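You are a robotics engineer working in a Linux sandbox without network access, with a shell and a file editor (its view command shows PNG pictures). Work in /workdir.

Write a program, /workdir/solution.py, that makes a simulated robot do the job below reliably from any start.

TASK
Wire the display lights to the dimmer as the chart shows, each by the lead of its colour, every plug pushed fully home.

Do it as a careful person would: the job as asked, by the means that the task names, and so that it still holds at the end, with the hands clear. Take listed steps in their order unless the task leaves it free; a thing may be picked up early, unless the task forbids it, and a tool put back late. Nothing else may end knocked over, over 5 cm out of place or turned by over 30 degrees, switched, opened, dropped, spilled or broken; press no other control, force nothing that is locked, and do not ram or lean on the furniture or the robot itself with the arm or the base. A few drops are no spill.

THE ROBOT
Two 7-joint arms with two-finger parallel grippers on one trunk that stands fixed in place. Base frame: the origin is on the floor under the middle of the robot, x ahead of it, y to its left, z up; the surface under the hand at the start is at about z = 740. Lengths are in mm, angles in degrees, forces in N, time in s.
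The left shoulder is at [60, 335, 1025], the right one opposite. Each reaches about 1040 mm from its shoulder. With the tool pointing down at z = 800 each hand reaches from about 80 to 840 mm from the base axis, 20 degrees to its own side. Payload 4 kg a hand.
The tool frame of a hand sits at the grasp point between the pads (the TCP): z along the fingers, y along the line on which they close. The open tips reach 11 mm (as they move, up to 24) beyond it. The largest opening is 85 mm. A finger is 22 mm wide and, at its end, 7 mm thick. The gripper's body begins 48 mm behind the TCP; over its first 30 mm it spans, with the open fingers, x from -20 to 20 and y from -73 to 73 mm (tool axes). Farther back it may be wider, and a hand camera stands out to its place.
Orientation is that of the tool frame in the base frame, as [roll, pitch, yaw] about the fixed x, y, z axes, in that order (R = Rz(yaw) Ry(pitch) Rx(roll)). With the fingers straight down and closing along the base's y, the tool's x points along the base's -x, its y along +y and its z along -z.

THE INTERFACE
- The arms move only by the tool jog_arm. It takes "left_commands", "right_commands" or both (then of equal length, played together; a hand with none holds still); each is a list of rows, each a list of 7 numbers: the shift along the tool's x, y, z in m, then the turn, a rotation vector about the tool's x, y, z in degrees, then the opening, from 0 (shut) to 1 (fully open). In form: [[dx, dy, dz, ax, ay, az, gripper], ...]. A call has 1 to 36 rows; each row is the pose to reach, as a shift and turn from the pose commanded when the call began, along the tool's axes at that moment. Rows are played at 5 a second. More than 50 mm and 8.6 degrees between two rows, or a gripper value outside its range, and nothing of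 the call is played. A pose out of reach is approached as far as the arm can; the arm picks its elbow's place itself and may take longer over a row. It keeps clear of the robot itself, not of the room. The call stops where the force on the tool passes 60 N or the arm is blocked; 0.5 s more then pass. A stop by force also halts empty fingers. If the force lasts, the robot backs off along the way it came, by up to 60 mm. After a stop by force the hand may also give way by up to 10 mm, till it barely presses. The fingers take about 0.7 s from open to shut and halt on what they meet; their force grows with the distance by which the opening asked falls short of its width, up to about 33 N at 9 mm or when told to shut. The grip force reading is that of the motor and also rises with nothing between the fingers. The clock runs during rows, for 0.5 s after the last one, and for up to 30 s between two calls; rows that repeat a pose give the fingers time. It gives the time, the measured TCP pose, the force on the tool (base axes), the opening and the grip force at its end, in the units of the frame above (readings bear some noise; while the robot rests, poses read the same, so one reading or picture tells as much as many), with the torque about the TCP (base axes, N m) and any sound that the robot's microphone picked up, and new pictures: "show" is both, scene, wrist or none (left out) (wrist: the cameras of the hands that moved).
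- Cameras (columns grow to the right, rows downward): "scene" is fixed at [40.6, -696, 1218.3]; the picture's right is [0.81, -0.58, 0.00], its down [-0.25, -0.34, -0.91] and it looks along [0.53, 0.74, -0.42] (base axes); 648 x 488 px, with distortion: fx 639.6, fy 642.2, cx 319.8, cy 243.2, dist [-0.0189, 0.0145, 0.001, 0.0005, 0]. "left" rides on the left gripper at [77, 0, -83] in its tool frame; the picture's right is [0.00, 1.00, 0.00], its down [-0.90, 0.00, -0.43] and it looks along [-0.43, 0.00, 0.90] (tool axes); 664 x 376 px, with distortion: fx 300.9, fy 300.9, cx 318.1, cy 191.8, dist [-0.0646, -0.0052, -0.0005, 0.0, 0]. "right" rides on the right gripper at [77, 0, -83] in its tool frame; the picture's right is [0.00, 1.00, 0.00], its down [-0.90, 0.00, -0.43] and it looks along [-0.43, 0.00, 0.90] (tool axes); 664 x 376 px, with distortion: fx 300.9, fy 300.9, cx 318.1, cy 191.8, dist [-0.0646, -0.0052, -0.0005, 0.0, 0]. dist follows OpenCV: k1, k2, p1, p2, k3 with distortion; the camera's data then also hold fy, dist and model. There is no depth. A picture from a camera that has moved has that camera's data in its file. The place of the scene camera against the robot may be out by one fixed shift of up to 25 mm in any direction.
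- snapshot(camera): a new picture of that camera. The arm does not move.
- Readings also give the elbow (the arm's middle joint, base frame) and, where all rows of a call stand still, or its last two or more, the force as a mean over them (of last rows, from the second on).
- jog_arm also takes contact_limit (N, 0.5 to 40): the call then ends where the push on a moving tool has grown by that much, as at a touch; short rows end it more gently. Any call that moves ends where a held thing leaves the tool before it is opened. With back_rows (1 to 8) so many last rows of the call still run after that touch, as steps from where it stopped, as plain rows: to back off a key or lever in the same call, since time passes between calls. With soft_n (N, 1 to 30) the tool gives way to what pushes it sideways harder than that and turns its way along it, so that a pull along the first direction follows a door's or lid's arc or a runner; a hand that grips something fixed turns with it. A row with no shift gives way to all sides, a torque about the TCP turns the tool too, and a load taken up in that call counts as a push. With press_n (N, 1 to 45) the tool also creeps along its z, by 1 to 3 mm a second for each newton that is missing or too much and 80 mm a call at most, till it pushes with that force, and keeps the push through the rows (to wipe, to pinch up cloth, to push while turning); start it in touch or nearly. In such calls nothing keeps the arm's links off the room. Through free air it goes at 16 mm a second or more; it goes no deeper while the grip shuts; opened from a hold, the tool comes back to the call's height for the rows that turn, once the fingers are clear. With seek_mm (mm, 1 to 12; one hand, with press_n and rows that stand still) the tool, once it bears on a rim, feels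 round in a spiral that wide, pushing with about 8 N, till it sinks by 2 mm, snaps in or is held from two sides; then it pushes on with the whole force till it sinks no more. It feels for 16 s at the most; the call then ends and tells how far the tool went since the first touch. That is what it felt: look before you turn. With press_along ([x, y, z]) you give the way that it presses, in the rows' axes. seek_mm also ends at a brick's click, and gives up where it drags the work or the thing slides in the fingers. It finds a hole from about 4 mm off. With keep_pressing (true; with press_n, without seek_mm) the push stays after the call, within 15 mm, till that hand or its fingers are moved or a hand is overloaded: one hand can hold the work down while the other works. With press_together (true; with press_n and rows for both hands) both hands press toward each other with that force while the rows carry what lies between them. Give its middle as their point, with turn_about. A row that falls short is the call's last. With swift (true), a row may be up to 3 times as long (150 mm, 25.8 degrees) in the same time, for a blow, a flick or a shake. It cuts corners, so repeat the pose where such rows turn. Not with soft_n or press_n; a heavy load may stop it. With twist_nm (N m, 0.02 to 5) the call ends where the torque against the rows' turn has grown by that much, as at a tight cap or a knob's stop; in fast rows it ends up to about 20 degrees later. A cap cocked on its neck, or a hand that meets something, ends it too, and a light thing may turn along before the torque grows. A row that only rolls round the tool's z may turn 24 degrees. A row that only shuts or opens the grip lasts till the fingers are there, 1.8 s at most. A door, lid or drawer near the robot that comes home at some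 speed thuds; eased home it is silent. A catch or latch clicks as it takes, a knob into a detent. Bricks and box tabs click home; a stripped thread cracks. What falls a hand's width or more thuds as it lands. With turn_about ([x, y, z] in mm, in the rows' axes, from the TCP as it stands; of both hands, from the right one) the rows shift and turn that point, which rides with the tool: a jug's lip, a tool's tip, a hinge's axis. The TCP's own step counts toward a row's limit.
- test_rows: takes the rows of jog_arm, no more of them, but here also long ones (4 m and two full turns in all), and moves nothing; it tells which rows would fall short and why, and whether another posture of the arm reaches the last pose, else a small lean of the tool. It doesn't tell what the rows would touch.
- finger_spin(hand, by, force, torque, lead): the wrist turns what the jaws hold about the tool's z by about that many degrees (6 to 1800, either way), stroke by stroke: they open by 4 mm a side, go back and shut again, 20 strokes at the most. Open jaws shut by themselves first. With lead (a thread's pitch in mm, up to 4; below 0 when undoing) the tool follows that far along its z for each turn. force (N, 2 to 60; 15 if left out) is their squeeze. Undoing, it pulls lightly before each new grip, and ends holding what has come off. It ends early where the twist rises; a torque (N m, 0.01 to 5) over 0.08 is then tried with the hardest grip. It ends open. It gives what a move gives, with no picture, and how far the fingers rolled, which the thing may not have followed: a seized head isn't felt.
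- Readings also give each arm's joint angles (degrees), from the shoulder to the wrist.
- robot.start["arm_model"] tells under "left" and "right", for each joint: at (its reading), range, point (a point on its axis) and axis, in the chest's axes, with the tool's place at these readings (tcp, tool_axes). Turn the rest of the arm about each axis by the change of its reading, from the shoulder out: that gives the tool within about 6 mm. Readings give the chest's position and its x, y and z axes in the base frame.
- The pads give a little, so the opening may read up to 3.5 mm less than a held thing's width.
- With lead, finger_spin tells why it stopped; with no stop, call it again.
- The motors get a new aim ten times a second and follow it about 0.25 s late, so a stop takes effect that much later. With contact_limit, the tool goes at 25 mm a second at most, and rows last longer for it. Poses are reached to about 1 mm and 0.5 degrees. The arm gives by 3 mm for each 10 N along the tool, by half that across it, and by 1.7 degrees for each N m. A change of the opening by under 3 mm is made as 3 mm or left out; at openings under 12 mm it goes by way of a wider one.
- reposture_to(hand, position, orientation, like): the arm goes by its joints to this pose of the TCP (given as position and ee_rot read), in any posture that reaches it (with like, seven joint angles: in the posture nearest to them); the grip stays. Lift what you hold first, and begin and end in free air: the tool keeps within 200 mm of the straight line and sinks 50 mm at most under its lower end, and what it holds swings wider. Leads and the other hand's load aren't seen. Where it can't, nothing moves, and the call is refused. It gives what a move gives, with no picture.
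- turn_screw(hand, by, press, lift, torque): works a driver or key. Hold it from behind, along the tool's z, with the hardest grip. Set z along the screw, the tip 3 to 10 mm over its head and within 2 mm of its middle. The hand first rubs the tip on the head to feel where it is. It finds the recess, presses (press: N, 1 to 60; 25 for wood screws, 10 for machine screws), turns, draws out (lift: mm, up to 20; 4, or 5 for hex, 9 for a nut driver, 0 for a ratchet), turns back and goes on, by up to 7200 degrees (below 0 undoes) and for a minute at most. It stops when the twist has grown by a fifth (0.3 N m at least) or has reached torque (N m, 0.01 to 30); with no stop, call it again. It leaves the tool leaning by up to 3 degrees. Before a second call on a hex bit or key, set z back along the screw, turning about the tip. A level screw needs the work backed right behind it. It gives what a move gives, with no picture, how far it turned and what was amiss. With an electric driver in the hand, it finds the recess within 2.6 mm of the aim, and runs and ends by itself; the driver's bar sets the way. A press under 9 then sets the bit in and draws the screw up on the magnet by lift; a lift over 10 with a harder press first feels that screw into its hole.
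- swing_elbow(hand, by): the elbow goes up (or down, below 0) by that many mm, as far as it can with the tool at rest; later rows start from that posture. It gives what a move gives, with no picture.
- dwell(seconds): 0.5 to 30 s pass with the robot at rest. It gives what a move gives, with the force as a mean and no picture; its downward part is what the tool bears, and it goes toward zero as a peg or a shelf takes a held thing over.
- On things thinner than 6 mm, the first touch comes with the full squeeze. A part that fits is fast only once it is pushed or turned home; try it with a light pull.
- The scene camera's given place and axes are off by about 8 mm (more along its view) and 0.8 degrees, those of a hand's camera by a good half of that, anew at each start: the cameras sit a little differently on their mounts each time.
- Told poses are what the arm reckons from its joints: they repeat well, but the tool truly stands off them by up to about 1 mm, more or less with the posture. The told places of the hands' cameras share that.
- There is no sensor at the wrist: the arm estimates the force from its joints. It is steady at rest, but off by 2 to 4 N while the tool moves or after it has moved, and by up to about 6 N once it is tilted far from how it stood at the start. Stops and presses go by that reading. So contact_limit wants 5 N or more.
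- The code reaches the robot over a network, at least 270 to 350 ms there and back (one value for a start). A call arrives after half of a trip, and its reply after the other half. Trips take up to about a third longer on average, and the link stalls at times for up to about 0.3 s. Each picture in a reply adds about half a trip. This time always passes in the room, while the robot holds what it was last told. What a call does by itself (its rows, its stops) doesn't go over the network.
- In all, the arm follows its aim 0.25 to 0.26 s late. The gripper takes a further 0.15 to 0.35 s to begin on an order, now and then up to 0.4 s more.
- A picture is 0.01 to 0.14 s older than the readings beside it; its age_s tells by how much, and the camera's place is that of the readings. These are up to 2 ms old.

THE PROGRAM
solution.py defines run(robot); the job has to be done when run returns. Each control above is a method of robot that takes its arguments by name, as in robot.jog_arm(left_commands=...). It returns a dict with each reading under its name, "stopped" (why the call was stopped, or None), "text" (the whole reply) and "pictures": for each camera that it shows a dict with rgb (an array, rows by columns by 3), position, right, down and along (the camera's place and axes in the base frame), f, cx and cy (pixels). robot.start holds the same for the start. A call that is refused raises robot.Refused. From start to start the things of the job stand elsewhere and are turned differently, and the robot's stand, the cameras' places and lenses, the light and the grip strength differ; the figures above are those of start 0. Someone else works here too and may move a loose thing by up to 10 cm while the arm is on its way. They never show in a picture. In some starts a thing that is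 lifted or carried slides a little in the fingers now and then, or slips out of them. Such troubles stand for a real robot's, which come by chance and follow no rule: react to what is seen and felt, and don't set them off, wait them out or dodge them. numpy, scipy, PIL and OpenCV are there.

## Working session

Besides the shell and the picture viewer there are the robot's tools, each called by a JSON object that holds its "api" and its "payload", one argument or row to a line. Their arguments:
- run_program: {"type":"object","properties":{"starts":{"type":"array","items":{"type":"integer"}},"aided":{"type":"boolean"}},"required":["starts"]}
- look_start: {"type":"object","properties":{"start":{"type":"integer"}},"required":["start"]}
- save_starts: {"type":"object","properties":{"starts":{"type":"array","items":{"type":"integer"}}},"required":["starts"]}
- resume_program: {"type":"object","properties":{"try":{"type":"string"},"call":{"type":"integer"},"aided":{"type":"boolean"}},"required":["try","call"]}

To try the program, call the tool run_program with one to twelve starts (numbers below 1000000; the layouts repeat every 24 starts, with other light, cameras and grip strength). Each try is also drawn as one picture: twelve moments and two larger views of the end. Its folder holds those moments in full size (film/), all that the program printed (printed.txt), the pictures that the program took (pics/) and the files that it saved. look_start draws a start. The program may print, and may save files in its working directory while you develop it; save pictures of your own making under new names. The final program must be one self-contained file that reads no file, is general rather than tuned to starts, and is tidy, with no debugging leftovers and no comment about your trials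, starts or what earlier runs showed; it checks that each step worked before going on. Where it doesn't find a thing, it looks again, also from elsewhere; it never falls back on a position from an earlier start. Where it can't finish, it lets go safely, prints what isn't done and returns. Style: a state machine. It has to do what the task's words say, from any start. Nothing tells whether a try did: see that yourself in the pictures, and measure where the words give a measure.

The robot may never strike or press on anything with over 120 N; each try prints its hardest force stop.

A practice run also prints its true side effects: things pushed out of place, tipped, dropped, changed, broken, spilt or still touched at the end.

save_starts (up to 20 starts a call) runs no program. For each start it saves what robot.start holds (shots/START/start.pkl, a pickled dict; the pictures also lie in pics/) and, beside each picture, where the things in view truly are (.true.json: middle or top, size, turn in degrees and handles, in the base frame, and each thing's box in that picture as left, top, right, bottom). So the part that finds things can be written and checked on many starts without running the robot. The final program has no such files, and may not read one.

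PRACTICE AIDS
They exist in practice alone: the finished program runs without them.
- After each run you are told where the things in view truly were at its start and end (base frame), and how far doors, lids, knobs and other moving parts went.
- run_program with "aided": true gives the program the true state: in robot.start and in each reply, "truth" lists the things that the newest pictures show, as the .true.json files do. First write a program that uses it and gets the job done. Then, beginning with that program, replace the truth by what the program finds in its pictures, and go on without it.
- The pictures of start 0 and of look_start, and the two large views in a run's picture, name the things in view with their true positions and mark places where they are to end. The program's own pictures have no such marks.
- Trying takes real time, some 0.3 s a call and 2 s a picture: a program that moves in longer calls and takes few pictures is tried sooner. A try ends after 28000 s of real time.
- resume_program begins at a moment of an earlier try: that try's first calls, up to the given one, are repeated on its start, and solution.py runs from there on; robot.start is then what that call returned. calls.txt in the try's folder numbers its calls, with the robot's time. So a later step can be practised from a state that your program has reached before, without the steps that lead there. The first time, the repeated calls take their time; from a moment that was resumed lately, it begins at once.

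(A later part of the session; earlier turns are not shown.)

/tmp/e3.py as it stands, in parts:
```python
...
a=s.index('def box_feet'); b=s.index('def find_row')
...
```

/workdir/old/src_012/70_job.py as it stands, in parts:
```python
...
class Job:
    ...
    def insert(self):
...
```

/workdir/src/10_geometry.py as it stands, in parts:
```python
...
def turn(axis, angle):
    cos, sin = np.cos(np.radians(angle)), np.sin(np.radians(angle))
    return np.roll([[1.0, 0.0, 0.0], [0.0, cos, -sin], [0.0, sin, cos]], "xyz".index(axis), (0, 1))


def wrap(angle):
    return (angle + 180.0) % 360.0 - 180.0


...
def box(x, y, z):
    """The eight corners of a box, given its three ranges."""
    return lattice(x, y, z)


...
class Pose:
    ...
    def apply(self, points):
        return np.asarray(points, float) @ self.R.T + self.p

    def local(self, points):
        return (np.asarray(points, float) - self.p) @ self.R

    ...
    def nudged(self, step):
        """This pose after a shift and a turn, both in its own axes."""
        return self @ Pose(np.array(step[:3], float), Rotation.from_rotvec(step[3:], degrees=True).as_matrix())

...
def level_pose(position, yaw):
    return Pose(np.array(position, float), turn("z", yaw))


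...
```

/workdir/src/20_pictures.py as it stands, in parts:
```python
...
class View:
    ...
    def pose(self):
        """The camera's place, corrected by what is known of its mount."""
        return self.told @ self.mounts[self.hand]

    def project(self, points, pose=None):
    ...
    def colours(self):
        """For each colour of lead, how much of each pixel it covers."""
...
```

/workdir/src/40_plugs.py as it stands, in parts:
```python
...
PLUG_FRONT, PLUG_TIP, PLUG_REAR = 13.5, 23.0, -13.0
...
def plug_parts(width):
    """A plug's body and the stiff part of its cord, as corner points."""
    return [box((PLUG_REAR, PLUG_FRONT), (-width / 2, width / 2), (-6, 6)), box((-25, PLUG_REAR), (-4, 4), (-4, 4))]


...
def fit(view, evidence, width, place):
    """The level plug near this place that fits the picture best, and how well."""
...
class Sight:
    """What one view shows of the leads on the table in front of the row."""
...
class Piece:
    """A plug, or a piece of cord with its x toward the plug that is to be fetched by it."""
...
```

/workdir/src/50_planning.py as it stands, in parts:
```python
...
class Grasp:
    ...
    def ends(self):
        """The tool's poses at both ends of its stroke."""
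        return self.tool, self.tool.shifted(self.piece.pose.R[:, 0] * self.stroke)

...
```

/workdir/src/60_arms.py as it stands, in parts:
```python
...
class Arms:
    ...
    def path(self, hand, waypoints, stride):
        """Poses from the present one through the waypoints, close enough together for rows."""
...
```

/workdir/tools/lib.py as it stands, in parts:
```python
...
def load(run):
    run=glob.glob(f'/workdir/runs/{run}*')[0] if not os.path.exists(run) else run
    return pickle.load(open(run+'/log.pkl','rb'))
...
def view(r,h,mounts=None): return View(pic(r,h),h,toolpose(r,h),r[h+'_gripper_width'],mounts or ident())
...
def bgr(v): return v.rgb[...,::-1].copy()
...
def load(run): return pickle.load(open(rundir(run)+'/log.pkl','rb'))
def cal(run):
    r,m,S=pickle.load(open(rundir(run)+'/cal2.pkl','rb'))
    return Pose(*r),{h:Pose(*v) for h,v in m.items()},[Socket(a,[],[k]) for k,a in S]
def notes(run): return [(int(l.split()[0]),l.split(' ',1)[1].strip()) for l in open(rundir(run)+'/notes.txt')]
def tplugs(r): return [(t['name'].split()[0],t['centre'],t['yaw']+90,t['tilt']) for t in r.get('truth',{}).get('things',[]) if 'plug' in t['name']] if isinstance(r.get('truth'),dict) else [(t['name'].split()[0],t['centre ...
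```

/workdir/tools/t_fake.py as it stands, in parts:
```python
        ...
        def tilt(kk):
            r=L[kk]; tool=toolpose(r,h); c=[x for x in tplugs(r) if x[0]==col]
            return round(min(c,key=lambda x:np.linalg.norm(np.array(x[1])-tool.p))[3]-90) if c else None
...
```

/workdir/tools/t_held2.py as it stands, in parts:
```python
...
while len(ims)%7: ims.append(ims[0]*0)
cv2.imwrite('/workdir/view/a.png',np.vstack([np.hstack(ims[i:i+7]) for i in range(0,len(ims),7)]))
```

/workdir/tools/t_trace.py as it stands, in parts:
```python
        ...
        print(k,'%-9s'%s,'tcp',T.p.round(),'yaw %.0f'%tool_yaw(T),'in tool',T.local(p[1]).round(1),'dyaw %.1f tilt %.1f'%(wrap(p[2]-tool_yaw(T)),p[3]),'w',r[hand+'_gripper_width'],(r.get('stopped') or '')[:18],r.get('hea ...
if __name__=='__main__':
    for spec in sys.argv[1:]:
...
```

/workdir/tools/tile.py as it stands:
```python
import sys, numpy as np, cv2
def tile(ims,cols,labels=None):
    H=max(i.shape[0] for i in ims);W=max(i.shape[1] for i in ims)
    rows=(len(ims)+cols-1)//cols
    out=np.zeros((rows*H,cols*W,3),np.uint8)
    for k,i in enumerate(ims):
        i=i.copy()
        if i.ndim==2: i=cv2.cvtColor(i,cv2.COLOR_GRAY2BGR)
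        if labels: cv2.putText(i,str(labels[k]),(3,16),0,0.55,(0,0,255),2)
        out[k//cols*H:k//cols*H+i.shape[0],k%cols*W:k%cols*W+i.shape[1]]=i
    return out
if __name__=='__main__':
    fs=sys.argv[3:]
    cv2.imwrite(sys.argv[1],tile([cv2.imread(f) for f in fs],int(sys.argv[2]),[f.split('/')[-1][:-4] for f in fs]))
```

{"api": "run_program", "payload": {
  "starts": [120,121,125,127,128,130,131,132,133,134],
  "aided": true
}}

```text
start 120: the program ran to its end; ended at 577 s after 229 calls; force stops 0; side effects: none; picture: runs/027_start120/film.png
truly, at the start (base frame, mm): red lead middle [337.0, 130.0, 743.0]; red plug middle [349.0, -14.0, 746.0], turned -165.0 degrees; red plug middle [399.0, 0.0, 746.0], turned -165.0 degrees; blue lead middle [486.0, -126.0, 743.0]; blue plug middle [441.0, 6.0, 746.0], turned 18.0 degrees; blue plug middle [491.0, 21.0, 746.0], turned 18.0 degrees; yellow lead middle [456.0, 229.0, 743.0]; yellow plug middle [441.0, 85.0, 746.0], turned -176.0 degrees; yellow plug middle [493.0, 89.0, 746.0], turned -176.0 degrees; black lead middle [342.0, -224.0, 743.0]; black plug middle [305.0, -84.0, 746.0], turned 4.0 degrees; black plug middle [357.0, -80.0, 746.0], turned 4.0 degrees; wiring chart middle [826.0, 101.0, 873.0], turned -82.0 degrees
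truly, at the end (base frame, mm): red lead middle [339.0, 130.0, 743.0]; red plug middle [356.0, -14.0, 746.0], turned -164.0 degrees; red plug middle [401.0, 0.0, 746.0], turned -164.0 degrees; blue lead middle [484.0, -121.0, 743.0]; blue plug middle [462.0, 16.0, 750.0], turned 8.0 degrees; blue plug middle [493.0, 22.0, 746.0], turned 17.0 degrees; yellow lead middle [456.0, 227.0, 743.0]; yellow plug middle [451.0, 81.0, 747.0], turned -172.0 degrees; yellow plug middle [502.0, 90.0, 746.0], turned -172.0 degrees; black lead middle [345.0, -222.0, 743.0]; black plug middle [305.0, -84.0, 746.0], turned 4.0 degrees; black plug middle [368.0, -76.0, 746.0], turned 0.0 degrees
Not done: the red lead is not plugged into the dimmer.
Not done: the red lead is not plugged into its light.
Not done: the blue lead is not plugged into the dimmer.
Not done: the blue lead is not plugged into its light.
Not done: the yellow lead is not plugged into the dimmer.
Not done: the yellow lead is not plugged into its light.
Not done: the black lead is not plugged into the dimmer.
Not done: the black lead is not plugged into its light.

start 121: the program ran to its end; ended at 585 s after 224 calls; force stops 0; side effects: none; picture: runs/027_start121/film.png
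truly, at the start (base frame, mm): red lead middle [438.0, 207.0, 743.0]; red plug middle [456.0, 63.0, 746.0], turned -163.0 degrees; red plug middle [506.0, 79.0, 746.0], turned -163.0 degrees; blue lead middle [546.0, -288.0, 743.0]; blue plug middle [549.0, -142.0, 746.0], turned -14.0 degrees; blue plug middle [599.0, -155.0, 746.0], turned -14.0 degrees; yellow lead middle [528.0, 190.0, 743.0]; yellow plug middle [572.0, 52.0, 746.0], turned -152.0 degrees; yellow plug middle [618.0, 76.0, 746.0], turned -152.0 degrees; black lead middle [458.0, -371.0, 743.0]; black plug middle [455.0, -224.0, 746.0], turned -8.0 degrees; black plug middle [504.0, -237.0, 746.0], turned -17.0 degrees; wiring chart middle [882.0, 67.0, 873.0], turned -93.0 degrees
truly, at the end (base frame, mm): red lead middle [441.0, 207.0, 742.0]; red plug middle [450.0, 62.0, 746.0], turned -162.0 degrees; red plug middle [510.0, 80.0, 749.0], turned -166.0 degrees; blue lead middle [554.0, -285.0, 743.0]; blue plug middle [579.0, -143.0, 746.0], turned -14.0 degrees; blue plug middle [625.0, -162.0, 746.0], turned -22.0 degrees; yellow lead middle [528.0, 190.0, 743.0]; yellow plug middle [572.0, 52.0, 746.0], turned -152.0 degrees; yellow plug middle [618.0, 76.0, 746.0], turned -152.0 degrees; black lead middle [460.0, -369.0, 743.0]; black plug middle [468.0, -224.0, 746.0], turned -11.0 degrees; black plug middle [517.0, -236.0, 746.0], turned -11.0 degrees
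Not done: the red lead is not plugged into the dimmer.
Not done: the red lead is not plugged into its light.
Not done: the blue lead is not plugged into the dimmer.
Not done: the blue lead is not plugged into its light.
Not done: the yellow lead is not plugged into the dimmer.
Not done: the yellow lead is not plugged into its light.
Not done: the black lead is not plugged into the dimmer.
Not done: the black lead is not plugged into its light.

start 125: the program ran to its end; ended at 598 s after 236 calls; force stops 0; side effects: none; picture: runs/027_start125/film.png
truly, at the start (base frame, mm): red lead middle [378.0, 291.0, 743.0]; red plug middle [365.0, 146.0, 746.0], turned -175.0 degrees; red plug middle [417.0, 151.0, 746.0], turned -175.0 degrees; blue lead middle [491.0, -174.0, 743.0]; blue plug middle [464.0, -31.0, 746.0], turned 1.0 degrees; blue plug middle [516.0, -33.0, 746.0], turned 1.0 degrees; yellow lead middle [523.0, 201.0, 743.0]; yellow plug middle [443.0, 81.0, 746.0], turned 157.0 degrees; yellow plug middle [491.0, 60.0, 746.0], turned 157.0 degrees; black lead middle [532.0, -259.0, 743.0]; black plug middle [501.0, -117.0, 746.0], turned 0.0 degrees; black plug middle [553.0, -117.0, 746.0], turned 2.0 degrees
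truly, at the end (base frame, mm): red lead middle [376.0, 292.0, 743.0]; red plug middle [349.0, 146.0, 746.0], turned 178.0 degrees; red plug middle [398.0, 154.0, 746.0], turned 174.0 degrees; blue lead middle [489.0, -135.0, 742.0]; blue plug middle [452.0, 20.0, 750.0], turned 2.0 degrees; blue plug middle [526.0, -11.0, 746.0], turned 12.0 degrees; yellow lead middle [527.0, 234.0, 743.0]; yellow plug middle [417.0, 128.0, 746.0], turned 143.0 degrees; yellow plug middle [454.0, 127.0, 746.0], turned 122.0 degrees; black lead middle [531.0, -257.0, 743.0]; black plug middle [508.0, -112.0, 746.0], turned -2.0 degrees; black plug middle [557.0, -117.0, 746.0], turned -1.0 degrees
Not done: the red lead is not plugged into the dimmer.
Not done: the red lead is not plugged into its light.
Not done: the blue lead is not plugged into the dimmer.
Not done: the blue lead is not plugged into its light.
Not done: the yellow lead is not plugged into the dimmer.
Not done: the yellow lead is not plugged into its light.
Not done: the black lead is not plugged into the dimmer.
Not done: the black lead is not plugged into its light.

start 127: the program ran to its end; ended at 590 s after 229 calls; force stops 0; side effects: none; picture: runs/027_start127/film.png
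truly, at the start (base frame, mm): red lead middle [434.0, 156.0, 740.0]; red plug middle [497.0, 25.0, 746.0], turned -144.0 degrees; red plug middle [539.0, 56.0, 746.0], turned -144.0 degrees; blue lead middle [554.0, -249.0, 743.0]; blue plug middle [598.0, -112.0, 746.0], turned -28.0 degrees; blue plug middle [644.0, -136.0, 746.0], turned -28.0 degrees; yellow lead middle [628.0, 265.0, 743.0]; yellow plug middle [598.0, 124.0, 746.0], turned 178.0 degrees; yellow plug middle [649.0, 122.0, 746.0], turned 178.0 degrees; black lead middle [629.0, -171.0, 744.0]; black plug middle [570.0, -43.0, 746.0], turned 15.0 degrees; black plug middle [620.0, -29.0, 746.0], turned 15.0 degrees
truly, at the end (base frame, mm): red lead middle [437.0, 154.0, 741.0]; red plug middle [496.0, 23.0, 746.0], turned -144.0 degrees; red plug middle [550.0, 59.0, 750.0], turned -137.0 degrees; blue lead middle [554.0, -249.0, 743.0]; blue plug middle [598.0, -112.0, 746.0], turned -28.0 degrees; blue plug middle [644.0, -136.0, 746.0], turned -28.0 degrees; yellow lead middle [628.0, 265.0, 743.0]; yellow plug middle [598.0, 124.0, 746.0], turned 178.0 degrees; yellow plug middle [649.0, 122.0, 746.0], turned 178.0 degrees; black lead middle [630.0, -164.0, 746.0]; black plug middle [585.0, -28.0, 747.0], turned 11.0 degrees; black plug middle [634.0, -25.0, 746.0], turned 11.0 degrees
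Not done: the red lead is not plugged into the dimmer.
Not done: the red lead is not plugged into its light.
Not done: the blue lead is not plugged into the dimmer.
Not done: the blue lead is not plugged into its light.
Not done: the yellow lead is not plugged into the dimmer.
Not done: the yellow lead is not plugged into its light.
Not done: the black lead is not plugged into the dimmer.
Not done: the black lead is not plugged into its light.

start 128: the program ran to its end; ended at 575 s after 239 calls; force stops 0; side effects: none; picture: runs/027_start128/film.png
truly, at the start (base frame, mm): red lead middle [377.0, 200.0, 743.0]; red plug middle [311.0, 71.0, 746.0], turned 163.0 degrees; red plug middle [361.0, 56.0, 746.0], turned 163.0 degrees; blue lead middle [469.0, -63.0, 746.0]; blue plug middle [443.0, 82.0, 746.0], turned -13.0 degrees; blue plug middle [494.0, 71.0, 746.0], turned -13.0 degrees; yellow lead middle [504.0, 289.0, 743.0]; yellow plug middle [460.0, 151.0, 746.0], turned 173.0 degrees; yellow plug middle [512.0, 144.0, 746.0], turned 173.0 degrees; black lead middle [482.0, -133.0, 743.0]; black plug middle [393.0, -19.0, 746.0], turned 28.0 degrees; black plug middle [439.0, 5.0, 746.0], turned 28.0 degrees
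truly, at the end (base frame, mm): red lead middle [377.0, 200.0, 743.0]; red plug middle [311.0, 71.0, 746.0], turned 163.0 degrees; red plug middle [358.0, 57.0, 746.0], turned 163.0 degrees; blue lead middle [492.0, -65.0, 744.0]; blue plug middle [457.0, 77.0, 747.0], turned -11.0 degrees; blue plug middle [508.0, 71.0, 746.0], turned -13.0 degrees; yellow lead middle [500.0, 289.0, 742.0]; yellow plug middle [458.0, 152.0, 748.0], turned 173.0 degrees; yellow plug middle [512.0, 144.0, 746.0], turned 173.0 degrees; black lead middle [482.0, -131.0, 743.0]; black plug middle [393.0, -19.0, 746.0], turned 28.0 degrees; black plug middle [440.0, 9.0, 746.0], turned 26.0 degrees
Not done: the red lead is not plugged into the dimmer.
Not done: the red lead is not plugged into its light.
Not done: the blue lead is not plugged into the dimmer.
Not done: the blue lead is not plugged into its light.
Not done: the yellow lead is not plugged into the dimmer.
Not done: the yellow lead is not plugged into its light.
Not done: the black lead is not plugged into the dimmer.
Not done: the black lead is not plugged into its light.

start 130: the program ran to its end; ended at 583 s after 226 calls; force stops 0; side effects: none; picture: runs/027_start130/film.png
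truly, at the start (base frame, mm): red lead middle [501.0, 102.0, 743.0]; red plug middle [415.0, -14.0, 746.0], turned 155.0 degrees; red plug middle [462.0, -37.0, 746.0], turned 154.0 degrees; blue lead middle [500.0, -395.0, 743.0]; blue plug middle [485.0, -251.0, 746.0], turned -4.0 degrees; blue plug middle [537.0, -255.0, 746.0], turned -4.0 degrees; yellow lead middle [465.0, 150.0, 744.0]; yellow plug middle [524.0, 17.0, 746.0], turned -148.0 degrees; yellow plug middle [565.0, 47.0, 746.0], turned -143.0 degrees; black lead middle [383.0, -334.0, 743.0]; black plug middle [351.0, -193.0, 746.0], turned 3.0 degrees; black plug middle [403.0, -191.0, 746.0], turned 3.0 degrees; wiring chart middle [869.0, -104.0, 873.0], turned -93.0 degrees
truly, at the end (base frame, mm): red lead middle [502.0, 93.0, 743.0]; red plug middle [405.0, -9.0, 746.0], turned 152.0 degrees; red plug middle [477.0, -59.0, 750.0], turned 165.0 degrees; blue lead middle [497.0, -395.0, 743.0]; blue plug middle [487.0, -254.0, 750.0], turned -7.0 degrees; blue plug middle [537.0, -255.0, 746.0], turned -4.0 degrees; yellow lead middle [466.0, 152.0, 744.0]; yellow plug middle [537.0, 29.0, 746.0], turned -137.0 degrees; yellow plug middle [566.0, 48.0, 746.0], turned -147.0 degrees; black lead middle [384.0, -333.0, 742.0]; black plug middle [351.0, -193.0, 746.0], turned 3.0 degrees; black plug middle [396.0, -189.0, 749.0], turned 6.0 degrees
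Not done: the red lead is not plugged into the dimmer.
Not done: the red lead is not plugged into its light.
Not done: the blue lead is not plugged into the dimmer.
Not done: the blue lead is not plugged into its light.
Not done: the yellow lead is not plugged into the dimmer.
Not done: the yellow lead is not plugged into its light.
Not done: the black lead is not plugged into the dimmer.
Not done: the black lead is not plugged into its light.

start 131: the program ran to its end; ended at 586 s after 219 calls; force stops 0; side effects: none; picture: runs/027_start131/film.png
truly, at the start (base frame, mm): red lead middle [463.0, 202.0, 743.0]; red plug middle [482.0, 59.0, 746.0], turned -162.0 degrees; red plug middle [532.0, 75.0, 746.0], turned -162.0 degrees; blue lead middle [509.0, -162.0, 743.0]; blue plug middle [511.0, -18.0, 746.0], turned -17.0 degrees; blue plug middle [562.0, -29.0, 746.0], turned -15.0 degrees; yellow lead middle [612.0, 173.0, 743.0]; yellow plug middle [582.0, 31.0, 746.0], turned 179.0 degrees; yellow plug middle [634.0, 30.0, 746.0], turned 179.0 degrees; black lead middle [398.0, -259.0, 742.0]; black plug middle [447.0, -119.0, 746.0], turned -30.0 degrees; black plug middle [518.0, -173.0, 747.0], turned -47.0 degrees
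truly, at the end (base frame, mm): red lead middle [465.0, 198.0, 743.0]; red plug middle [502.0, 57.0, 748.0], turned -156.0 degrees; red plug middle [546.0, 80.0, 746.0], turned -155.0 degrees; blue lead middle [515.0, -162.0, 743.0]; blue plug middle [522.0, -17.0, 746.0], turned -14.0 degrees; blue plug middle [571.0, -31.0, 746.0], turned -11.0 degrees; yellow lead middle [612.0, 173.0, 743.0]; yellow plug middle [582.0, 31.0, 746.0], turned 179.0 degrees; yellow plug middle [634.0, 30.0, 746.0], turned 179.0 degrees; black lead middle [399.0, -260.0, 742.0]; black plug middle [447.0, -119.0, 746.0], turned -30.0 degrees; black plug middle [527.0, -179.0, 746.0], turned -49.0 degrees
Not done: the red lead is not plugged into the dimmer.
Not done: the red lead is not plugged into its light.
Not done: the blue lead is not plugged into the dimmer.
Not done: the blue lead is not plugged into its light.
Not done: the yellow lead is not plugged into the dimmer.
Not done: the yellow lead is not plugged into its light.
Not done: the black lead is not plugged into the dimmer.
Not done: the black lead is not plugged into its light.

start 132: the program ran to its end; ended at 582 s after 228 calls; force stops 0; side effects: none; picture: runs/027_start132/film.png
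truly, at the start (base frame, mm): red lead middle [508.0, 245.0, 743.0]; red plug middle [477.0, 131.0, 746.0], turned 141.0 degrees; red plug middle [518.0, 99.0, 746.0], turned 141.0 degrees; blue lead middle [483.0, -206.0, 744.0]; blue plug middle [537.0, -76.0, 746.0], turned -35.0 degrees; blue plug middle [585.0, -99.0, 746.0], turned -32.0 degrees; yellow lead middle [612.0, 343.0, 743.0]; yellow plug middle [537.0, 231.0, 746.0], turned 140.0 degrees; yellow plug middle [577.0, 198.0, 746.0], turned 140.0 degrees; black lead middle [406.0, -199.0, 743.0]; black plug middle [421.0, -55.0, 746.0], turned -14.0 degrees; black plug middle [470.0, -70.0, 746.0], turned -22.0 degrees
truly, at the end (base frame, mm): red lead middle [508.0, 246.0, 743.0]; red plug middle [477.0, 131.0, 746.0], turned 141.0 degrees; red plug middle [516.0, 101.0, 746.0], turned 141.0 degrees; blue lead middle [487.0, -204.0, 744.0]; blue plug middle [554.0, -79.0, 748.0], turned -41.0 degrees; blue plug middle [596.0, -107.0, 746.0], turned -41.0 degrees; yellow lead middle [612.0, 337.0, 743.0]; yellow plug middle [543.0, 220.0, 746.0], turned 142.0 degrees; yellow plug middle [586.0, 192.0, 746.0], turned 143.0 degrees; black lead middle [407.0, -195.0, 743.0]; black plug middle [429.0, -48.0, 748.0], turned -16.0 degrees; black plug middle [473.0, -72.0, 746.0], turned -18.0 degrees
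Not done: the red lead is not plugged into the dimmer.
Not done: the red lead is not plugged into its light.
Not done: the blue lead is not plugged into the dimmer.
Not done: the blue lead is not plugged into its light.
Not done: the yellow lead is not plugged into the dimmer.
Not done: the yellow lead is not plugged into its light.
Not done: the black lead is not plugged into the dimmer.
Not done: the black lead is not plugged into its light.

start 133: the program ran to its end; ended at 568 s after 215 calls; force stops 0; side effects: none; picture: runs/027_start133/film.png
truly, at the start (base frame, mm): red lead middle [496.0, 321.0, 743.0]; red plug middle [404.0, 199.0, 746.0], turned 153.0 degrees; red plug middle [458.0, 190.0, 746.0], turned 153.0 degrees; blue lead middle [608.0, -236.0, 743.0]; blue plug middle [574.0, -101.0, 746.0], turned 13.0 degrees; blue plug middle [624.0, -89.0, 746.0], turned 13.0 degrees; yellow lead middle [490.0, 248.0, 744.0]; yellow plug middle [533.0, 110.0, 746.0], turned -152.0 degrees; yellow plug middle [579.0, 134.0, 746.0], turned -153.0 degrees; black lead middle [425.0, -203.0, 743.0]; black plug middle [430.0, -59.0, 746.0], turned -12.0 degrees; black plug middle [480.0, -70.0, 746.0], turned -12.0 degrees
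truly, at the end (base frame, mm): red lead middle [497.0, 320.0, 743.0]; red plug middle [411.0, 200.0, 746.0], turned 152.0 degrees; red plug middle [469.0, 180.0, 746.0], turned 158.0 degrees; blue lead middle [608.0, -236.0, 743.0]; blue plug middle [574.0, -101.0, 746.0], turned 13.0 degrees; blue plug middle [624.0, -89.0, 746.0], turned 13.0 degrees; yellow lead middle [497.0, 245.0, 744.0]; yellow plug middle [560.0, 114.0, 748.0], turned -142.0 degrees; yellow plug middle [594.0, 141.0, 746.0], turned -148.0 degrees; black lead middle [427.0, -197.0, 743.0]; black plug middle [441.0, -53.0, 748.0], turned -16.0 degrees; black plug middle [493.0, -68.0, 746.0], turned -15.0 degrees
Not done: the red lead is not plugged into the dimmer.
Not done: the red lead is not plugged into its light.
Not done: the blue lead is not plugged into the dimmer.
Not done: the blue lead is not plugged into its light.
Not done: the yellow lead is not plugged into the dimmer.
Not done: the yellow lead is not plugged into its light.
Not done: the black lead is not plugged into the dimmer.
Not done: the black lead is not plugged into its light.

start 134: the program ran to its end; ended at 582 s after 223 calls; force stops 0; side effects: none; picture: runs/027_start134/film.png
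truly, at the start (base frame, mm): red lead middle [507.0, 126.0, 743.0]; red plug middle [508.0, -18.0, 746.0], turned -169.0 degrees; red plug middle [559.0, -9.0, 746.0], turned -169.0 degrees; blue lead middle [586.0, -217.0, 743.0]; blue plug middle [525.0, -85.0, 746.0], turned 12.0 degrees; blue plug middle [575.0, -75.0, 746.0], turned 12.0 degrees; yellow lead middle [585.0, 200.0, 743.0]; yellow plug middle [567.0, 57.0, 746.0], turned -177.0 degrees; yellow plug middle [619.0, 60.0, 746.0], turned -177.0 degrees; black lead middle [499.0, -404.0, 743.0]; black plug middle [503.0, -259.0, 746.0], turned -12.0 degrees; black plug middle [554.0, -270.0, 746.0], turned -12.0 degrees
truly, at the end (base frame, mm): red lead middle [509.0, 126.0, 743.0]; red plug middle [507.0, -19.0, 746.0], turned -169.0 degrees; red plug middle [566.0, -7.0, 748.0], turned -166.0 degrees; blue lead middle [591.0, -213.0, 743.0]; blue plug middle [524.0, -86.0, 746.0], turned 10.0 degrees; blue plug middle [592.0, -65.0, 750.0], turned 5.0 degrees; yellow lead middle [587.0, 197.0, 743.0]; yellow plug middle [592.0, 54.0, 746.0], turned -166.0 degrees; yellow plug middle [642.0, 63.0, 746.0], turned -166.0 degrees; black lead middle [501.0, -405.0, 743.0]; black plug middle [503.0, -259.0, 746.0], turned -12.0 degrees; black plug middle [550.0, -270.0, 749.0], turned -10.0 degrees
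Not done: the red lead is not plugged into the dimmer.
Not done: the red lead is not plugged into its light.
Not done: the blue lead is not plugged into the dimmer.
Not done: the blue lead is not plugged into its light.
Not done: the yellow lead is not plugged into the dimmer.
Not done: the yellow lead is not plugged into its light.
Not done: the black lead is not plugged into the dimmer.
Not done: the black lead is not plugged into its light.
```

```bash
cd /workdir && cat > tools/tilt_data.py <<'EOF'
import sys; sys.path.insert(0,'/workdir/tools')
from lib import *
import re
D=[]
for d in sorted(glob.glob('/workdir/runs/027_*')):
    run=os.path.basename(d); L=load(run); N=notes(run); row,m,S=cal(run)
    cur=None
    for k,t in N:
        w=t.split()
        if w[0]=='move': hand,col=w[1],w[2]
        if w[0]=='seen' and int(w[1]):
            p,yaw,sc=eval(t.split(' ',2)[2])[0]; cur=dict(run=run,k=[k],hand=hand,col=col,p=p,yaw=yaw,score=sc,side=[])
        if w[0]=='SIDE' and cur: cur['k'].append(k); cur['side'].append(int(w[1]))
        if w[0]=='gripped' and cur:
            cur['w']=float(w[1])
            P=[q for q in tplugs(L[cur['k'][0]]) if q[0]==col]; q=min(P,key=lambda q:np.linalg.norm(np.array(q[1])-cur['p']))
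            cur['true']=q; cur['r']=[{kk:v for kk,v in L[i].items() if kk in('pictures',hand+'_position',hand+'_ee_rot',hand+'_gripper_width')} for i in cur['k']]
            cur['row']=(row.p,row.R); cur['m']=(m[hand].p,m[hand].R)
            P=[q for q in tplugs(L[k]) if q[0]==col]; cur['after']=min(P,key=lambda q:np.linalg.norm(np.array(q[1])-cur['p']))
            D.append(cur); cur=None
pickle.dump(D,open('/workdir/view/tilt.pkl','wb')); print(len(D))
print(' | '.join('%s %d %.1f'%(c['col'][:3],c['true'][3],c['w']) for c in D if abs(c['true'][3]-90)>2 or min(abs(c['w']-12),abs(c['w']-16))>0.4))
print([t for t in L[cur['k'][0] if cur else -20]['truth']['things'] if 'plug' in t['name']][:1] if isinstance(L[-20]['truth'],dict) else [t for t in L[-20]['truth'] if 'plug' in t['name']][:1])
EOF
python tools/tilt_data.py
```

```text
162
blu 96 16.1 | blu 103 16.1 | blu 103 16.1 | blu 107 16.1 | red 94 12.0 | red 94 12.0 | red 102 12.0 | blu 98 15.9 | blu 98 15.9 | blu 108 15.9 | blu 108 15.9 | red 96 11.8 | red 96 11.8 | bla 93 11.8 | red 96 11.8 | red 97 11.8 | red 107 11.8 | bla 94 11.8 | bla 94 11.8 | red 107 11.8 | red 107 11.8 | red 107 11.8 | bla 94 11.8 | bla 94 11.8 | yel 95 16.0 | yel 100 16.0 | bla 90 12.4 | blu 96 16.0 | yel 101 16.0 | yel 101 16.0 | yel 101 16.0 | blu 98 16.0 | red 98 12.0 | blu 98 16.0 | blu 104 16.0 | blu 104 16.0 | red 99 12.0 | red 108 12.0 | red 108 12.0 | blu 104 16.0 | blu 106 16.0 | red 98 11.9 | red 98 11.9 | blu 99 16.1 | bla 98 11.9 | blu 100 16.1 | yel 98 16.0 | bla 96 12.1 | bla 97 12.1 | yel 99 16.0 | yel 98 16.0 | yel 98 16.0 | blu 98 15.9 | blu 107 15.9 | red 97 11.9 | bla 93 11.9 | bla 101 11.9 | blu 107 15.9
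[{'name': 'red plug', 'centre': [507.0, -19.0, 746.0], 'size': [12.0, 12.0, 46.0], 'yaw': -169.0, 'tilt': 90, 'foot_top_z': [740.0, 752.0]}]
```

```bash
cd /workdir && cat > tools/t_tilt.py <<'EOF'
import sys; sys.path.insert(0,'/workdir/tools')
from lib import *
import time
D=pickle.load(open('/workdir/view/tilt.pkl','rb'))
def views_of(c):
    m={c['hand']:Pose(*c['m'])}
    return [view(r,c['hand'],m) for r in c['r']]
def piece_of(c,V):
    s=Sight(V[0],Pose(*c['row']),287.0,[])
    return Piece(c['col'],16.0 if c['col'] in('blue','yellow') else 12.0,level_pose(c['p'],c['yaw']),c['score'],s)
def true_pose(c):
    _,p,yaw,tilt=c['true']; 
    if abs(wrap(yaw-c['yaw']))>90: yaw+=180
    return Pose(np.array(p),turn('z',yaw)@turn('y',90-tilt))
def crop(v,pose,width,extra=None,z=4):
    c=np.round(v.project(pose.apply([-4,0,0]))).astype(int); o=c-50
    im=cv2.warpAffine(bgr(v),np.array([[z,0,-o[0]*z],[0,z,-o[1]*z]],float),(100*z,100*z),flags=cv2.INTER_CUBIC)
    for part in (extra if extra is not None else plug_parts(width)):
        q=(v.project(pose.apply(part))-o)*z
        cv2.polylines(im,[cv2.convexHull(np.round(q).astype(np.int32))],True,(0,255,0),1)
    return im
if __name__=='__main__':
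    ims=[]
    for i in eval(sys.argv[1]):
        c=D[i]; V=views_of(c); p=piece_of(c,V)
        ims+=[crop(v,true_pose(c),p.width,[]) for v in V]+[np.zeros((400,400,3),np.uint8)]*(3-len(V))
        cv2.putText(ims[-3],'%d tilt %d'%(i,c['true'][3]),(3,14),0,0.6,(0,255,0),1)
    im=np.vstack([np.hstack(ims[i:i+6]) for i in range(0,len(ims),6)])
    cv2.imwrite('/workdir/view/a.png',cv2.resize(im,None,fx=2/3,fy=2/3,interpolation=cv2.INTER_AREA))
EOF
python - <<'EOF'
import pickle
D=pickle.load(open('/workdir/view/tilt.pkl','rb'))
print([(i,c['col'][:3],c['true'][3],c['true'][1][2]) for i,c in enumerate(D) if c['true'][1][2]>746][:70])
from collections import Counter
print(Counter(tuple(c['side']) for c in D))
EOF
```

```text
[(2, 'yel', 92, 747.0), (4, 'blu', 96, 747.0), (5, 'blu', 103, 749.0), (12, 'blu', 103, 749.0), (13, 'blu', 107, 750.0), (14, 'yel', 92, 747.0), (20, 'red', 94, 747.0), (30, 'red', 94, 747.0), (31, 'red', 102, 749.0), (37, 'blu', 98, 748.0), (44, 'blu', 98, 748.0), (45, 'blu', 108, 750.0), (46, 'blu', 108, 750.0), (49, 'red', 96, 747.0), (50, 'red', 96, 748.0), (53, 'bla', 93, 747.0), (54, 'red', 96, 748.0), (55, 'red', 97, 748.0), (56, 'red', 107, 750.0), (57, 'bla', 94, 747.0), (59, 'bla', 94, 747.0), (60, 'red', 107, 750.0), (61, 'red', 107, 750.0), (62, 'red', 107, 750.0), (63, 'bla', 94, 747.0), (64, 'bla', 94, 747.0), (69, 'yel', 95, 747.0), (70, 'yel', 100, 748.0), (79, 'blu', 96, 747.0), (80, 'yel', 101, 748.0), (81, 'yel', 101, 749.0), (82, 'yel', 101, 749.0), (85, 'blu', 98, 748.0), (88, 'red', 98, 748.0), (90, 'blu', 98, 748.0), (91, 'blu', 104, 749.0), (92, 'blu', 104, 749.0), (93, 'red', 99, 748.0), (94, 'red', 108, 750.0), (95, 'red', 108, 750.0), (96, 'blu', 104, 749.0), (97, 'blu', 106, 750.0), (104, 'bla', 89, 747.0), (105, 'bla', 88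, 747.0), (111, 'red', 98, 748.0), (112, 'red', 98, 748.0), (120, 'blu', 99, 748.0), (122, 'bla', 92, 747.0), (123, 'bla', 98, 748.0), (130, 'blu', 100, 748.0), (133, 'yel', 98, 748.0), (135, 'bla', 96, 748.0), (136, 'bla', 97, 748.0), (140, 'yel', 99, 748.0), (141, 'yel', 98, 748.0), (142, 'yel', 98, 748.0), (150, 'blu', 98, 748.0), (151, 'blu', 107, 750.0), (154, 'red', 97, 748.0), (156, 'bla', 93, 747.0), (157, 'bla', 101, 749.0), (161, 'blu', 107, 750.0)]
Counter({(110, -110): 49, (110, -50): 34, (50, -110): 25, (80, -110): 20, (110, -80): 20, (110,): 14})
```

```bash
cd /workdir && python tools/t_tilt.py "[0,13,70,56,104,157,135,8]"
```

```text
(no output)
```

View /workdir/view/a.png

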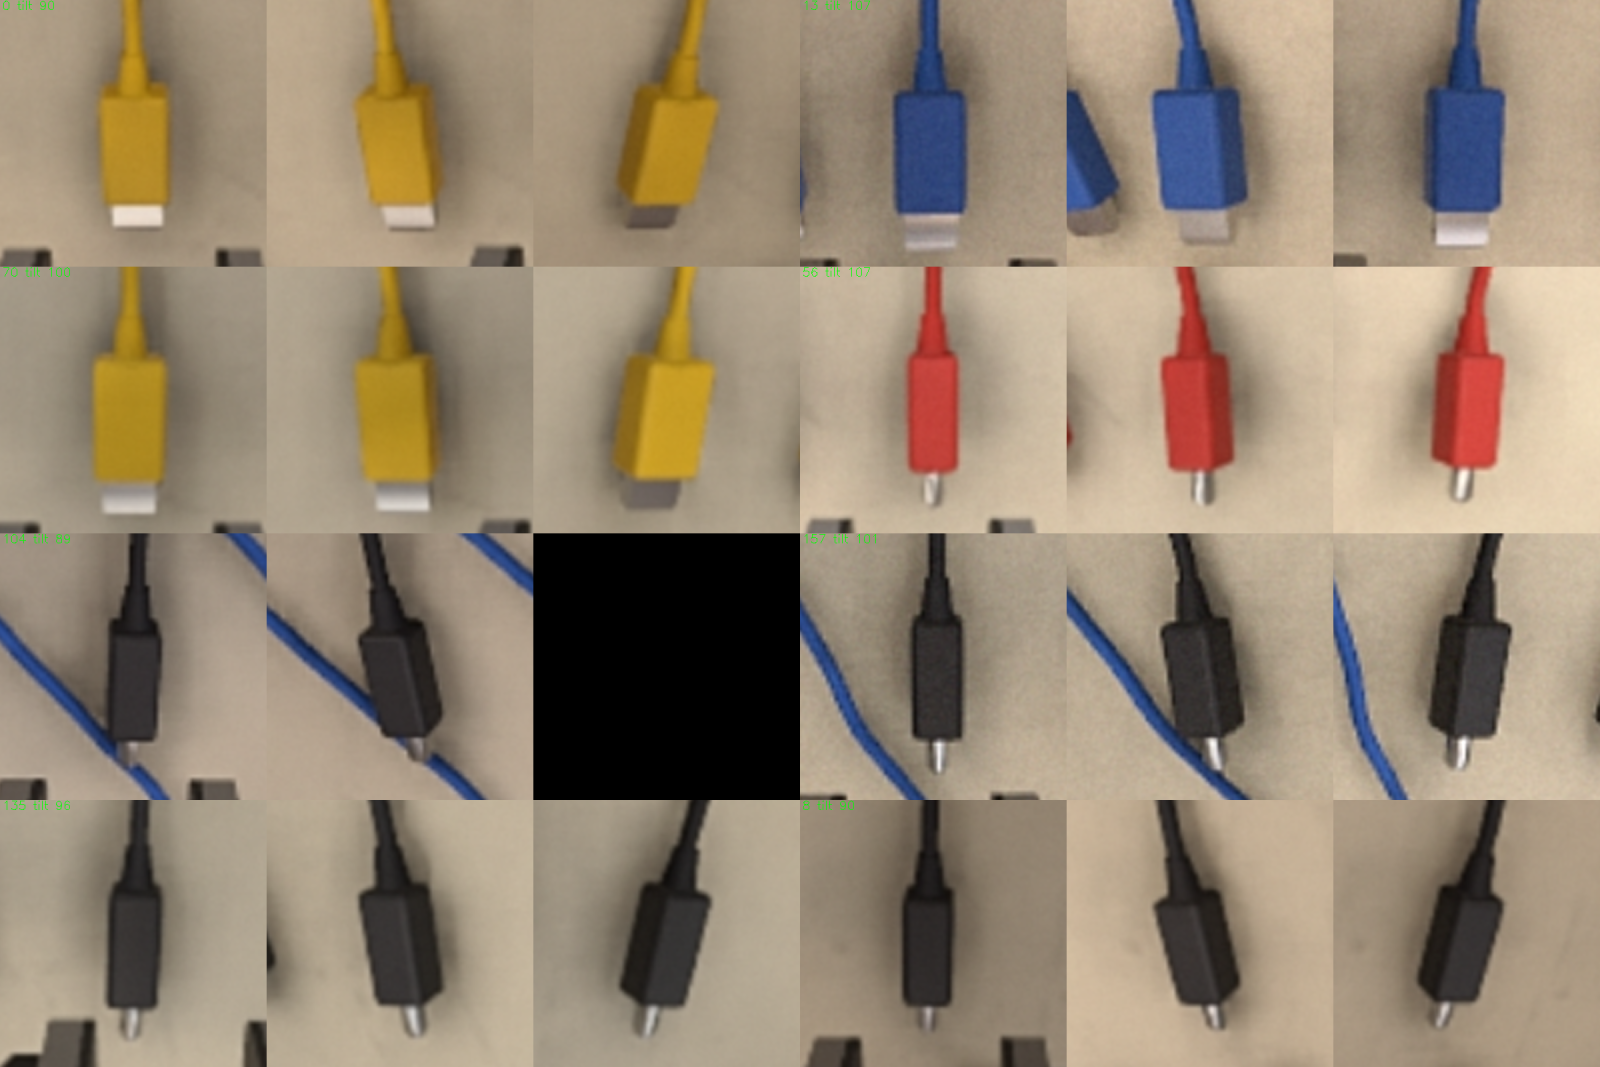

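```bash
cd /workdir && cat > /tmp/est.py <<'EOF'
def outline(view, plug):
    """The pixels near a plug at which its colour ends."""
    corner = np.floor(view.project(plug.pose.p)) - 48
    zoom = np.c_[3.0 * np.eye(2), -3.0 * corner]
    share = cv2.warpAffine(view.colours[plug.colour], zoom, (288, 288))
    rim = (share > 0.5) & ~ndimage.binary_erosion(share > 0.5, border_value=1)
    pixels = np.argwhere(rim)[::3, ::-1] / 3.0 + corner
    around = plug.pose.apply(box((-24, 19), (-14, 14), (-6, 12)))
    return pixels[outside(pixels, view.project(around)) < 0]


def outside(pixels, corners):
    """How far these pixels lie outside the convex hull of some corners."""
    hull = corners[cv2.convexHull(corners.astype(np.float32), returnPoints=False)[:, 0]]
    normals = (np.roll(hull, -1, 0) - hull) @ [[0.0, -1.0], [1.0, 0.0]]
    normals /= np.linalg.norm(normals, axis=1, keepdims=True)
    return (pixels @ normals.T - (hull * normals).sum(1)).max(1)


def posed(plug, views, full=False):
    ring = np.array([turn("x", angle)[:, 1] for angle in range(0, 360, 30)])
    body = box((PLUG_REAR + RND, PLUG_FRONT - RND), (RND - plug.width / 2, plug.width / 2 - RND), (RND - 6, 6 - RND))
    parts = [body, np.r_[ring * (R1-RND) + [PLUG_REAR, 0, 0], ring * (R2-RND) + [X2, 0, 0]]]
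    outlines = [outline(view, plug) for view in views]

    def misses(values):
        pose = plug.pose.nudged(values[:6])
        shifts = values[7:].reshape(-1, 2)
        out = [np.min([outside(pixels + shift, view.project(pose.apply(part))) for part in parts], 0) - values[6]
               for view, pixels, shift in zip(views, outlines, shifts)]
        return np.r_[np.concatenate(out), shifts.ravel() * SH]

    fits = [least_squares(misses, np.r_[0, 0, 1, roll, 0, 0, 1, np.zeros(2 * len(views))], loss="cauchy", f_scale=FS, ftol=1e-3, diff_step=None)
            for roll in ROLLS]
    best = min(fits, key=lambda fit: fit.cost)
    return best if full else plug.pose.nudged(best.x[:6])
RND,R1,R2,X2,SH,FS=0.5,3.9,2.9,-23.0,1.0,0.6
ROLLS=(-30,0,30,90)
EOF
cat > tools/t_tilt2.py <<'EOF'
from t_tilt import *
exec(open('/tmp/est.py').read())
for a in sys.argv[2:]: exec(a)
E=[]; t0=time.time()
for i in eval(sys.argv[1]):
    c=D[i]; V=views_of(c); p=piece_of(c,V); f=posed(p,V,True); pose=p.pose.nudged(f.x[:6]); T=true_pose(c)
    yaw,pitch,roll=Rotation.from_matrix(pose.R).as_euler('ZYX',degrees=True)
    n=len(f.fun); e=[i,-pitch-(c['true'][3]-90),wrap(2*roll)/2 if p.width>13 else wrap(4*roll)/4,wrap(yaw-T.yaw),*T.local(pose.p),f.x[6],np.median(np.abs(f.fun)),(np.abs(f.fun)<1).mean(),n,len(V)]; E.append(e)
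    if abs(e[1])>2.5 or abs(e[2])>4 or abs(e[3])>2.5 or np.abs(e[4:7]).max()>2.2: print(c['run'][9:],c['col'],c['true'][3],c['w'],np.array(e).round(1))
E=np.array(E); print('  i dpitch roll dyaw dx dy dz bias med inl n views'); print('mean',E.mean(0).round(2)); print('sd  ',E.std(0).round(2)); print('s/each',(time.time()-t0)/len(E))
pickle.dump(E,open('/tmp/E.pkl','wb'))
EOF
cd tools && python t_tilt2.py "range(0,162,4)"
```

```text
120 yellow 90 16.1 [  0.    2.7  -7.3   0.1  -1.8  -0.1   0.7   0.2   0.3   0.9 457.    3. ]
120 blue 96 16.1 [  4.    0.4   4.8   0.7  -0.7  -0.1   1.    0.2   0.3   0.8 467.    3. ]
120 blue 103 16.1 [ 12.   -1.2   4.9  -0.2   0.    0.   -0.5   0.3   0.4   0.8 471.    3. ]
121 blue 90 16.1 [ 16.    2.2   9.    4.7  -1.5  39.1   4.8  -0.    0.2   0.9 359.    2. ]
121 red 94 12.0 [ 20.    0.1  -6.3  -0.7  -2.6  -0.7   0.3  -0.2   0.3   0.8 424.    3. ]
121 blue 90 16.1 [ 24.    1.9  -8.3  -0.   -0.5  -1.6   0.4   0.    0.4   0.8 304.    2. ]
121 black 90 12.0 [ 28.   -0.7   4.9   0.6  -3.6  -0.3   0.6   0.3   0.4   0.8 446.    3. ]
125 yellow 90 15.9 [ 32.    1.2  -6.5  -0.7  -0.7  -1.1  -1.1   0.2   0.3   0.9 448.    3. ]
125 blue 91 15.9 [ 36.    1.4   7.6   0.   -0.8   0.3   0.4  -0.1   0.4   0.9 447.    3. ]
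125 black 90 11.8 [ 40.   -0.1   4.6   0.2  -4.9  -0.2   7.2  -0.3   0.3   0.9 377.    3. ]
125 blue 98 15.9 [ 44.   -0.2   8.8  -0.2  -0.5   0.2  -0.3  -0.2   0.4   0.8 454.    3. ]
127 black 90 11.8 [ 52.    1.2   4.2   0.5  -0.4   1.    1.1   0.1   0.3   0.8 448.    3. ]
127 black 94 11.8 [ 64.    0.4   2.1   0.6  -2.5   0.3   7.7  -0.4   0.3   0.8 340.    3. ]
128 yellow 90 16.0 [ 68.    3.1  -5.9  -0.3  -0.5  -0.9   0.6   0.1   0.3   0.9 472.    3. ]
128 black 90 12.1 [ 72.    1.2   3.1  -0.8  -2.7  -0.6   0.1   0.5   0.3   0.9 427.    3. ]
128 red 90 12.1 [ 76.    2.3  -6.6  -0.2  -2.9  -1.7   5.9  -0.7   0.4   0.9 439.    3. ]
128 yellow 101 16.0 [ 80.   -0.6  -5.   -0.8   0.2  -1.2   0.2   0.3   0.3   0.9 474.    3. ]
130 blue 90 16.0 [ 84.    2.8   5.9   0.2  -0.9   0.6   1.4  -0.1   0.4   0.9 446.    3. ]
130 red 98 12.0 [ 88.    0.2  -5.3  -0.2   0.3   1.2  -0.4   0.1   0.3   0.9 412.    3. ]
130 blue 104 16.0 [ 92.   -1.4   5.2   0.4  -0.6   0.1   1.1  -0.1   0.4   0.8 458.    3. ]
130 blue 104 16.0 [ 96.   -1.5   5.2   0.6  -0.7  -0.1   1.3  -0.1   0.3   0.9 454.    3. ]
131 blue 90 15.9 [100.    2.3   5.6  -0.3  -1.2  -0.5   0.7   0.1   0.4   0.9 461.    3. ]
131 black 89 11.9 [104.    0.3  -4.7  -0.5  -3.7   3.1   4.8   0.1   0.4   0.8 298.    2. ]
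131 blue 90 15.9 [108.    1.8   4.1   0.1  -1.1  -0.3   0.9  -0.1   0.4   0.8 460.    3. ]
131 red 98 11.9 [112.   -0.   -4.1  -0.9  -1.4  -0.1   2.    0.2   0.2   0.9 375.    3. ]
132 yellow 90 16.1 [116.    1.2  -5.2  -0.6  -1.2  -0.6   0.1   0.3   0.3   0.9 440.    3. ]
132 blue 99 16.1 [120.    3.    1.7   1.1  -0.6   0.2   1.8   0.4   0.2   1.  541.    3. ]
132 red 90 11.9 [124.    1.9  -4.4   0.4  -0.8  -0.8   1.1  -0.1   0.3   0.9 404.    3. ]
132 yellow 90 16.1 [128.    0.4  -4.4  -0.4  -0.6  -0.9  -0.5   0.3   0.2   0.9 451.    3. ]
133 yellow 91 16.0 [132.    0.7  -5.2  -0.1  -0.8   0.2   0.5   0.1   0.4   0.9 473.    3. ]
133 black 97 12.1 [136.   -1.    5.2   0.6  -1.4   0.1  -0.6   0.3   0.4   0.8 448.    3. ]
133 yellow 99 16.0 [140.   -0.3  -4.9  -0.6  -0.5  -0.2   0.1   0.2   0.4   0.9 480.    3. ]
134 yellow 90 15.9 [148.    1.2  -5.8  -0.8  -0.7  -0.7  -0.    0.4   0.2   0.9 404.    3. ]
134 red 90 11.9 [152.    0.4  -5.7  -0.4  -1.8  -0.3   0.1   0.    0.3   0.9 427.    3. ]
134 yellow 90 15.9 [160.    1.   -5.9  -0.3   0.6  -0.2  -0.4   0.5   0.2   0.9 525.    3. ]
  i dpitch roll dyaw dx dy dz bias med inl n views
mean [ 80.     0.72  -0.28   0.1   -1.27   0.78   1.09   0.08   0.33   0.87 435.1    2.93]
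sd   [47.33  1.2   5.3   0.88  1.12  6.12  2.    0.24  0.07  0.04 48.74  0.26]
s/each 0.5064944697589409
```

```bash
cd /workdir/tools && cat > t_tilt3.py <<'EOF'
# shape calibration on plugs of known tilt with zero roll
from t_tilt import *
exec(open('/tmp/est.py').read())
ring = np.array([turn("x", angle)[:, 1] for angle in range(0, 360, 30)])
for cols in (('yellow',),('blue',),('red',),('black',)):
    S=[c for c in D if c['col'] in cols and len(c['k'])==3 and c['true'][3]==90 and np.linalg.norm(np.array(c['true'][1])-c['p'])<4][::2][:7]
    items=[]
    for c in S:
        V=views_of(c); p=piece_of(c,V); items.append((p,V,[outline(v,p) for v in V]))
    def res(x):
        rear,front,hw,hh,hw2,hh2,r1,r2,x2,b=x[:10]; out=[]
        parts=[np.r_[box((rear,),(-hw,hw),(-hh,hh)),box((front,),(-hw2,hw2),(-hh2,hh2))],np.r_[ring*r1+[rear,0,0],ring*r2+[x2,0,0]]]
        for k,(p,V,O) in enumerate(items):
            y=x[10+9*k:19+9*k]; pose=p.pose.nudged([y[0],y[1],0,0,0,y[2]])
            for v,o,s in zip(V,O,y[3:].reshape(3,2)): out+=[np.min([outside(o+s,v.project(pose.apply(q))) for q in parts],0),s*0.5]
        out.append([(rear+front-0.5)*10,b,(x2+23)*3]); return np.concatenate(out)
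    w=items[0][0].width/2
    f=least_squares(res,np.r_[-13,13.5,w,6,w,6,3.9,2.9,-23,0,np.zeros(9*len(items))],loss='cauchy',f_scale=0.6,ftol=1e-4)
    print(cols,len(items),f.x[:9].round(2),'med',np.median(np.abs(f.fun)).round(2),'shifts',np.abs(f.x[10:].reshape(-1,9)[:,3:]).mean(0).round(1))
EOF
python t_tilt3.py
```

```text
('yellow',) 7 [-13.08  13.58   7.62   4.64   7.75   4.53   4.51   1.45 -27.79] med 0.25 shifts [0.4 0.5 0.4 0.5 0.3 0.5]
('blue',) 7 [-13.18  13.68   7.73   4.45   7.46   4.97   4.43   0.02 -34.77] med 0.28 shifts [0.4 0.6 0.3 0.4 0.8 0.6]
('red',) 7 [-12.87  13.37   5.73   4.3    5.52   4.76   4.2   -0.   -35.17] med 0.21 shifts [0.2 1.1 0.7 1.1 0.2 1.1]
('black',) 7 [-10.35  16.04   5.93   4.42   5.61   4.95   4.65   0.   -33.  ] med 0.25 shifts [0.8 4.1 1.1 4.  1.2 3.9]
```

```bash
cd /workdir/tools && python - <<'EOF'
s=open('t_tilt3.py').read()
s=s.replace("rear,front,hw,hh,hw2,hh2,r1,r2,x2,b=x[:10]","rear,front,hw,hh,ch,r3,r1,r2,x2,b=x[:10]")
s=s.replace("np.r_[box((rear,),(-hw,hw),(-hh,hh)),box((front,),(-hw2,hw2),(-hh2,hh2))],","np.concatenate([box((rear+a,front-a),(bb-hw,hw-bb),(cc-hh,hh-cc)) for a,bb,cc in ch*(1-np.eye(3))]),np.r_[ring*r3+[rear,0,0],ring*r3+[-40,0,0]],")
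s=s.replace("w,6,w,6,3.9","w,6,1.2,2.25,3.9").replace("(x2+23)*3","(x2+23)*1").replace("s*0.5]","s*2]")
open('t_tilt3.py','w').write(s)
EOF
python t_tilt3.py
```

```text
('yellow',) 7 [-13.36  13.86   7.81   5.61   1.28   1.98   4.39   2.41 -23.31] med 0.21 shifts [0.1 0.2 0.2 0.3 0.4 0.2]
('blue',) 7 [-13.67  14.17   7.8    6.04   1.71   1.97   4.2    2.48 -23.21] med 0.19 shifts [0.2 0.1 0.3 0.2 0.2 0.2]
('red',) 7 [-13.45  13.95   5.74   5.72   1.43   1.8    3.94   2.32 -23.15] med 0.17 shifts [0.2 0.2 0.3 0.2 0.1 0.1]
('black',) 7 [-13.58  14.08   5.86   5.83   1.3    2.08   4.17   2.77 -22.75] med 0.23 shifts [0.1 0.3 0.6 0.3 0.3 0.2]
```

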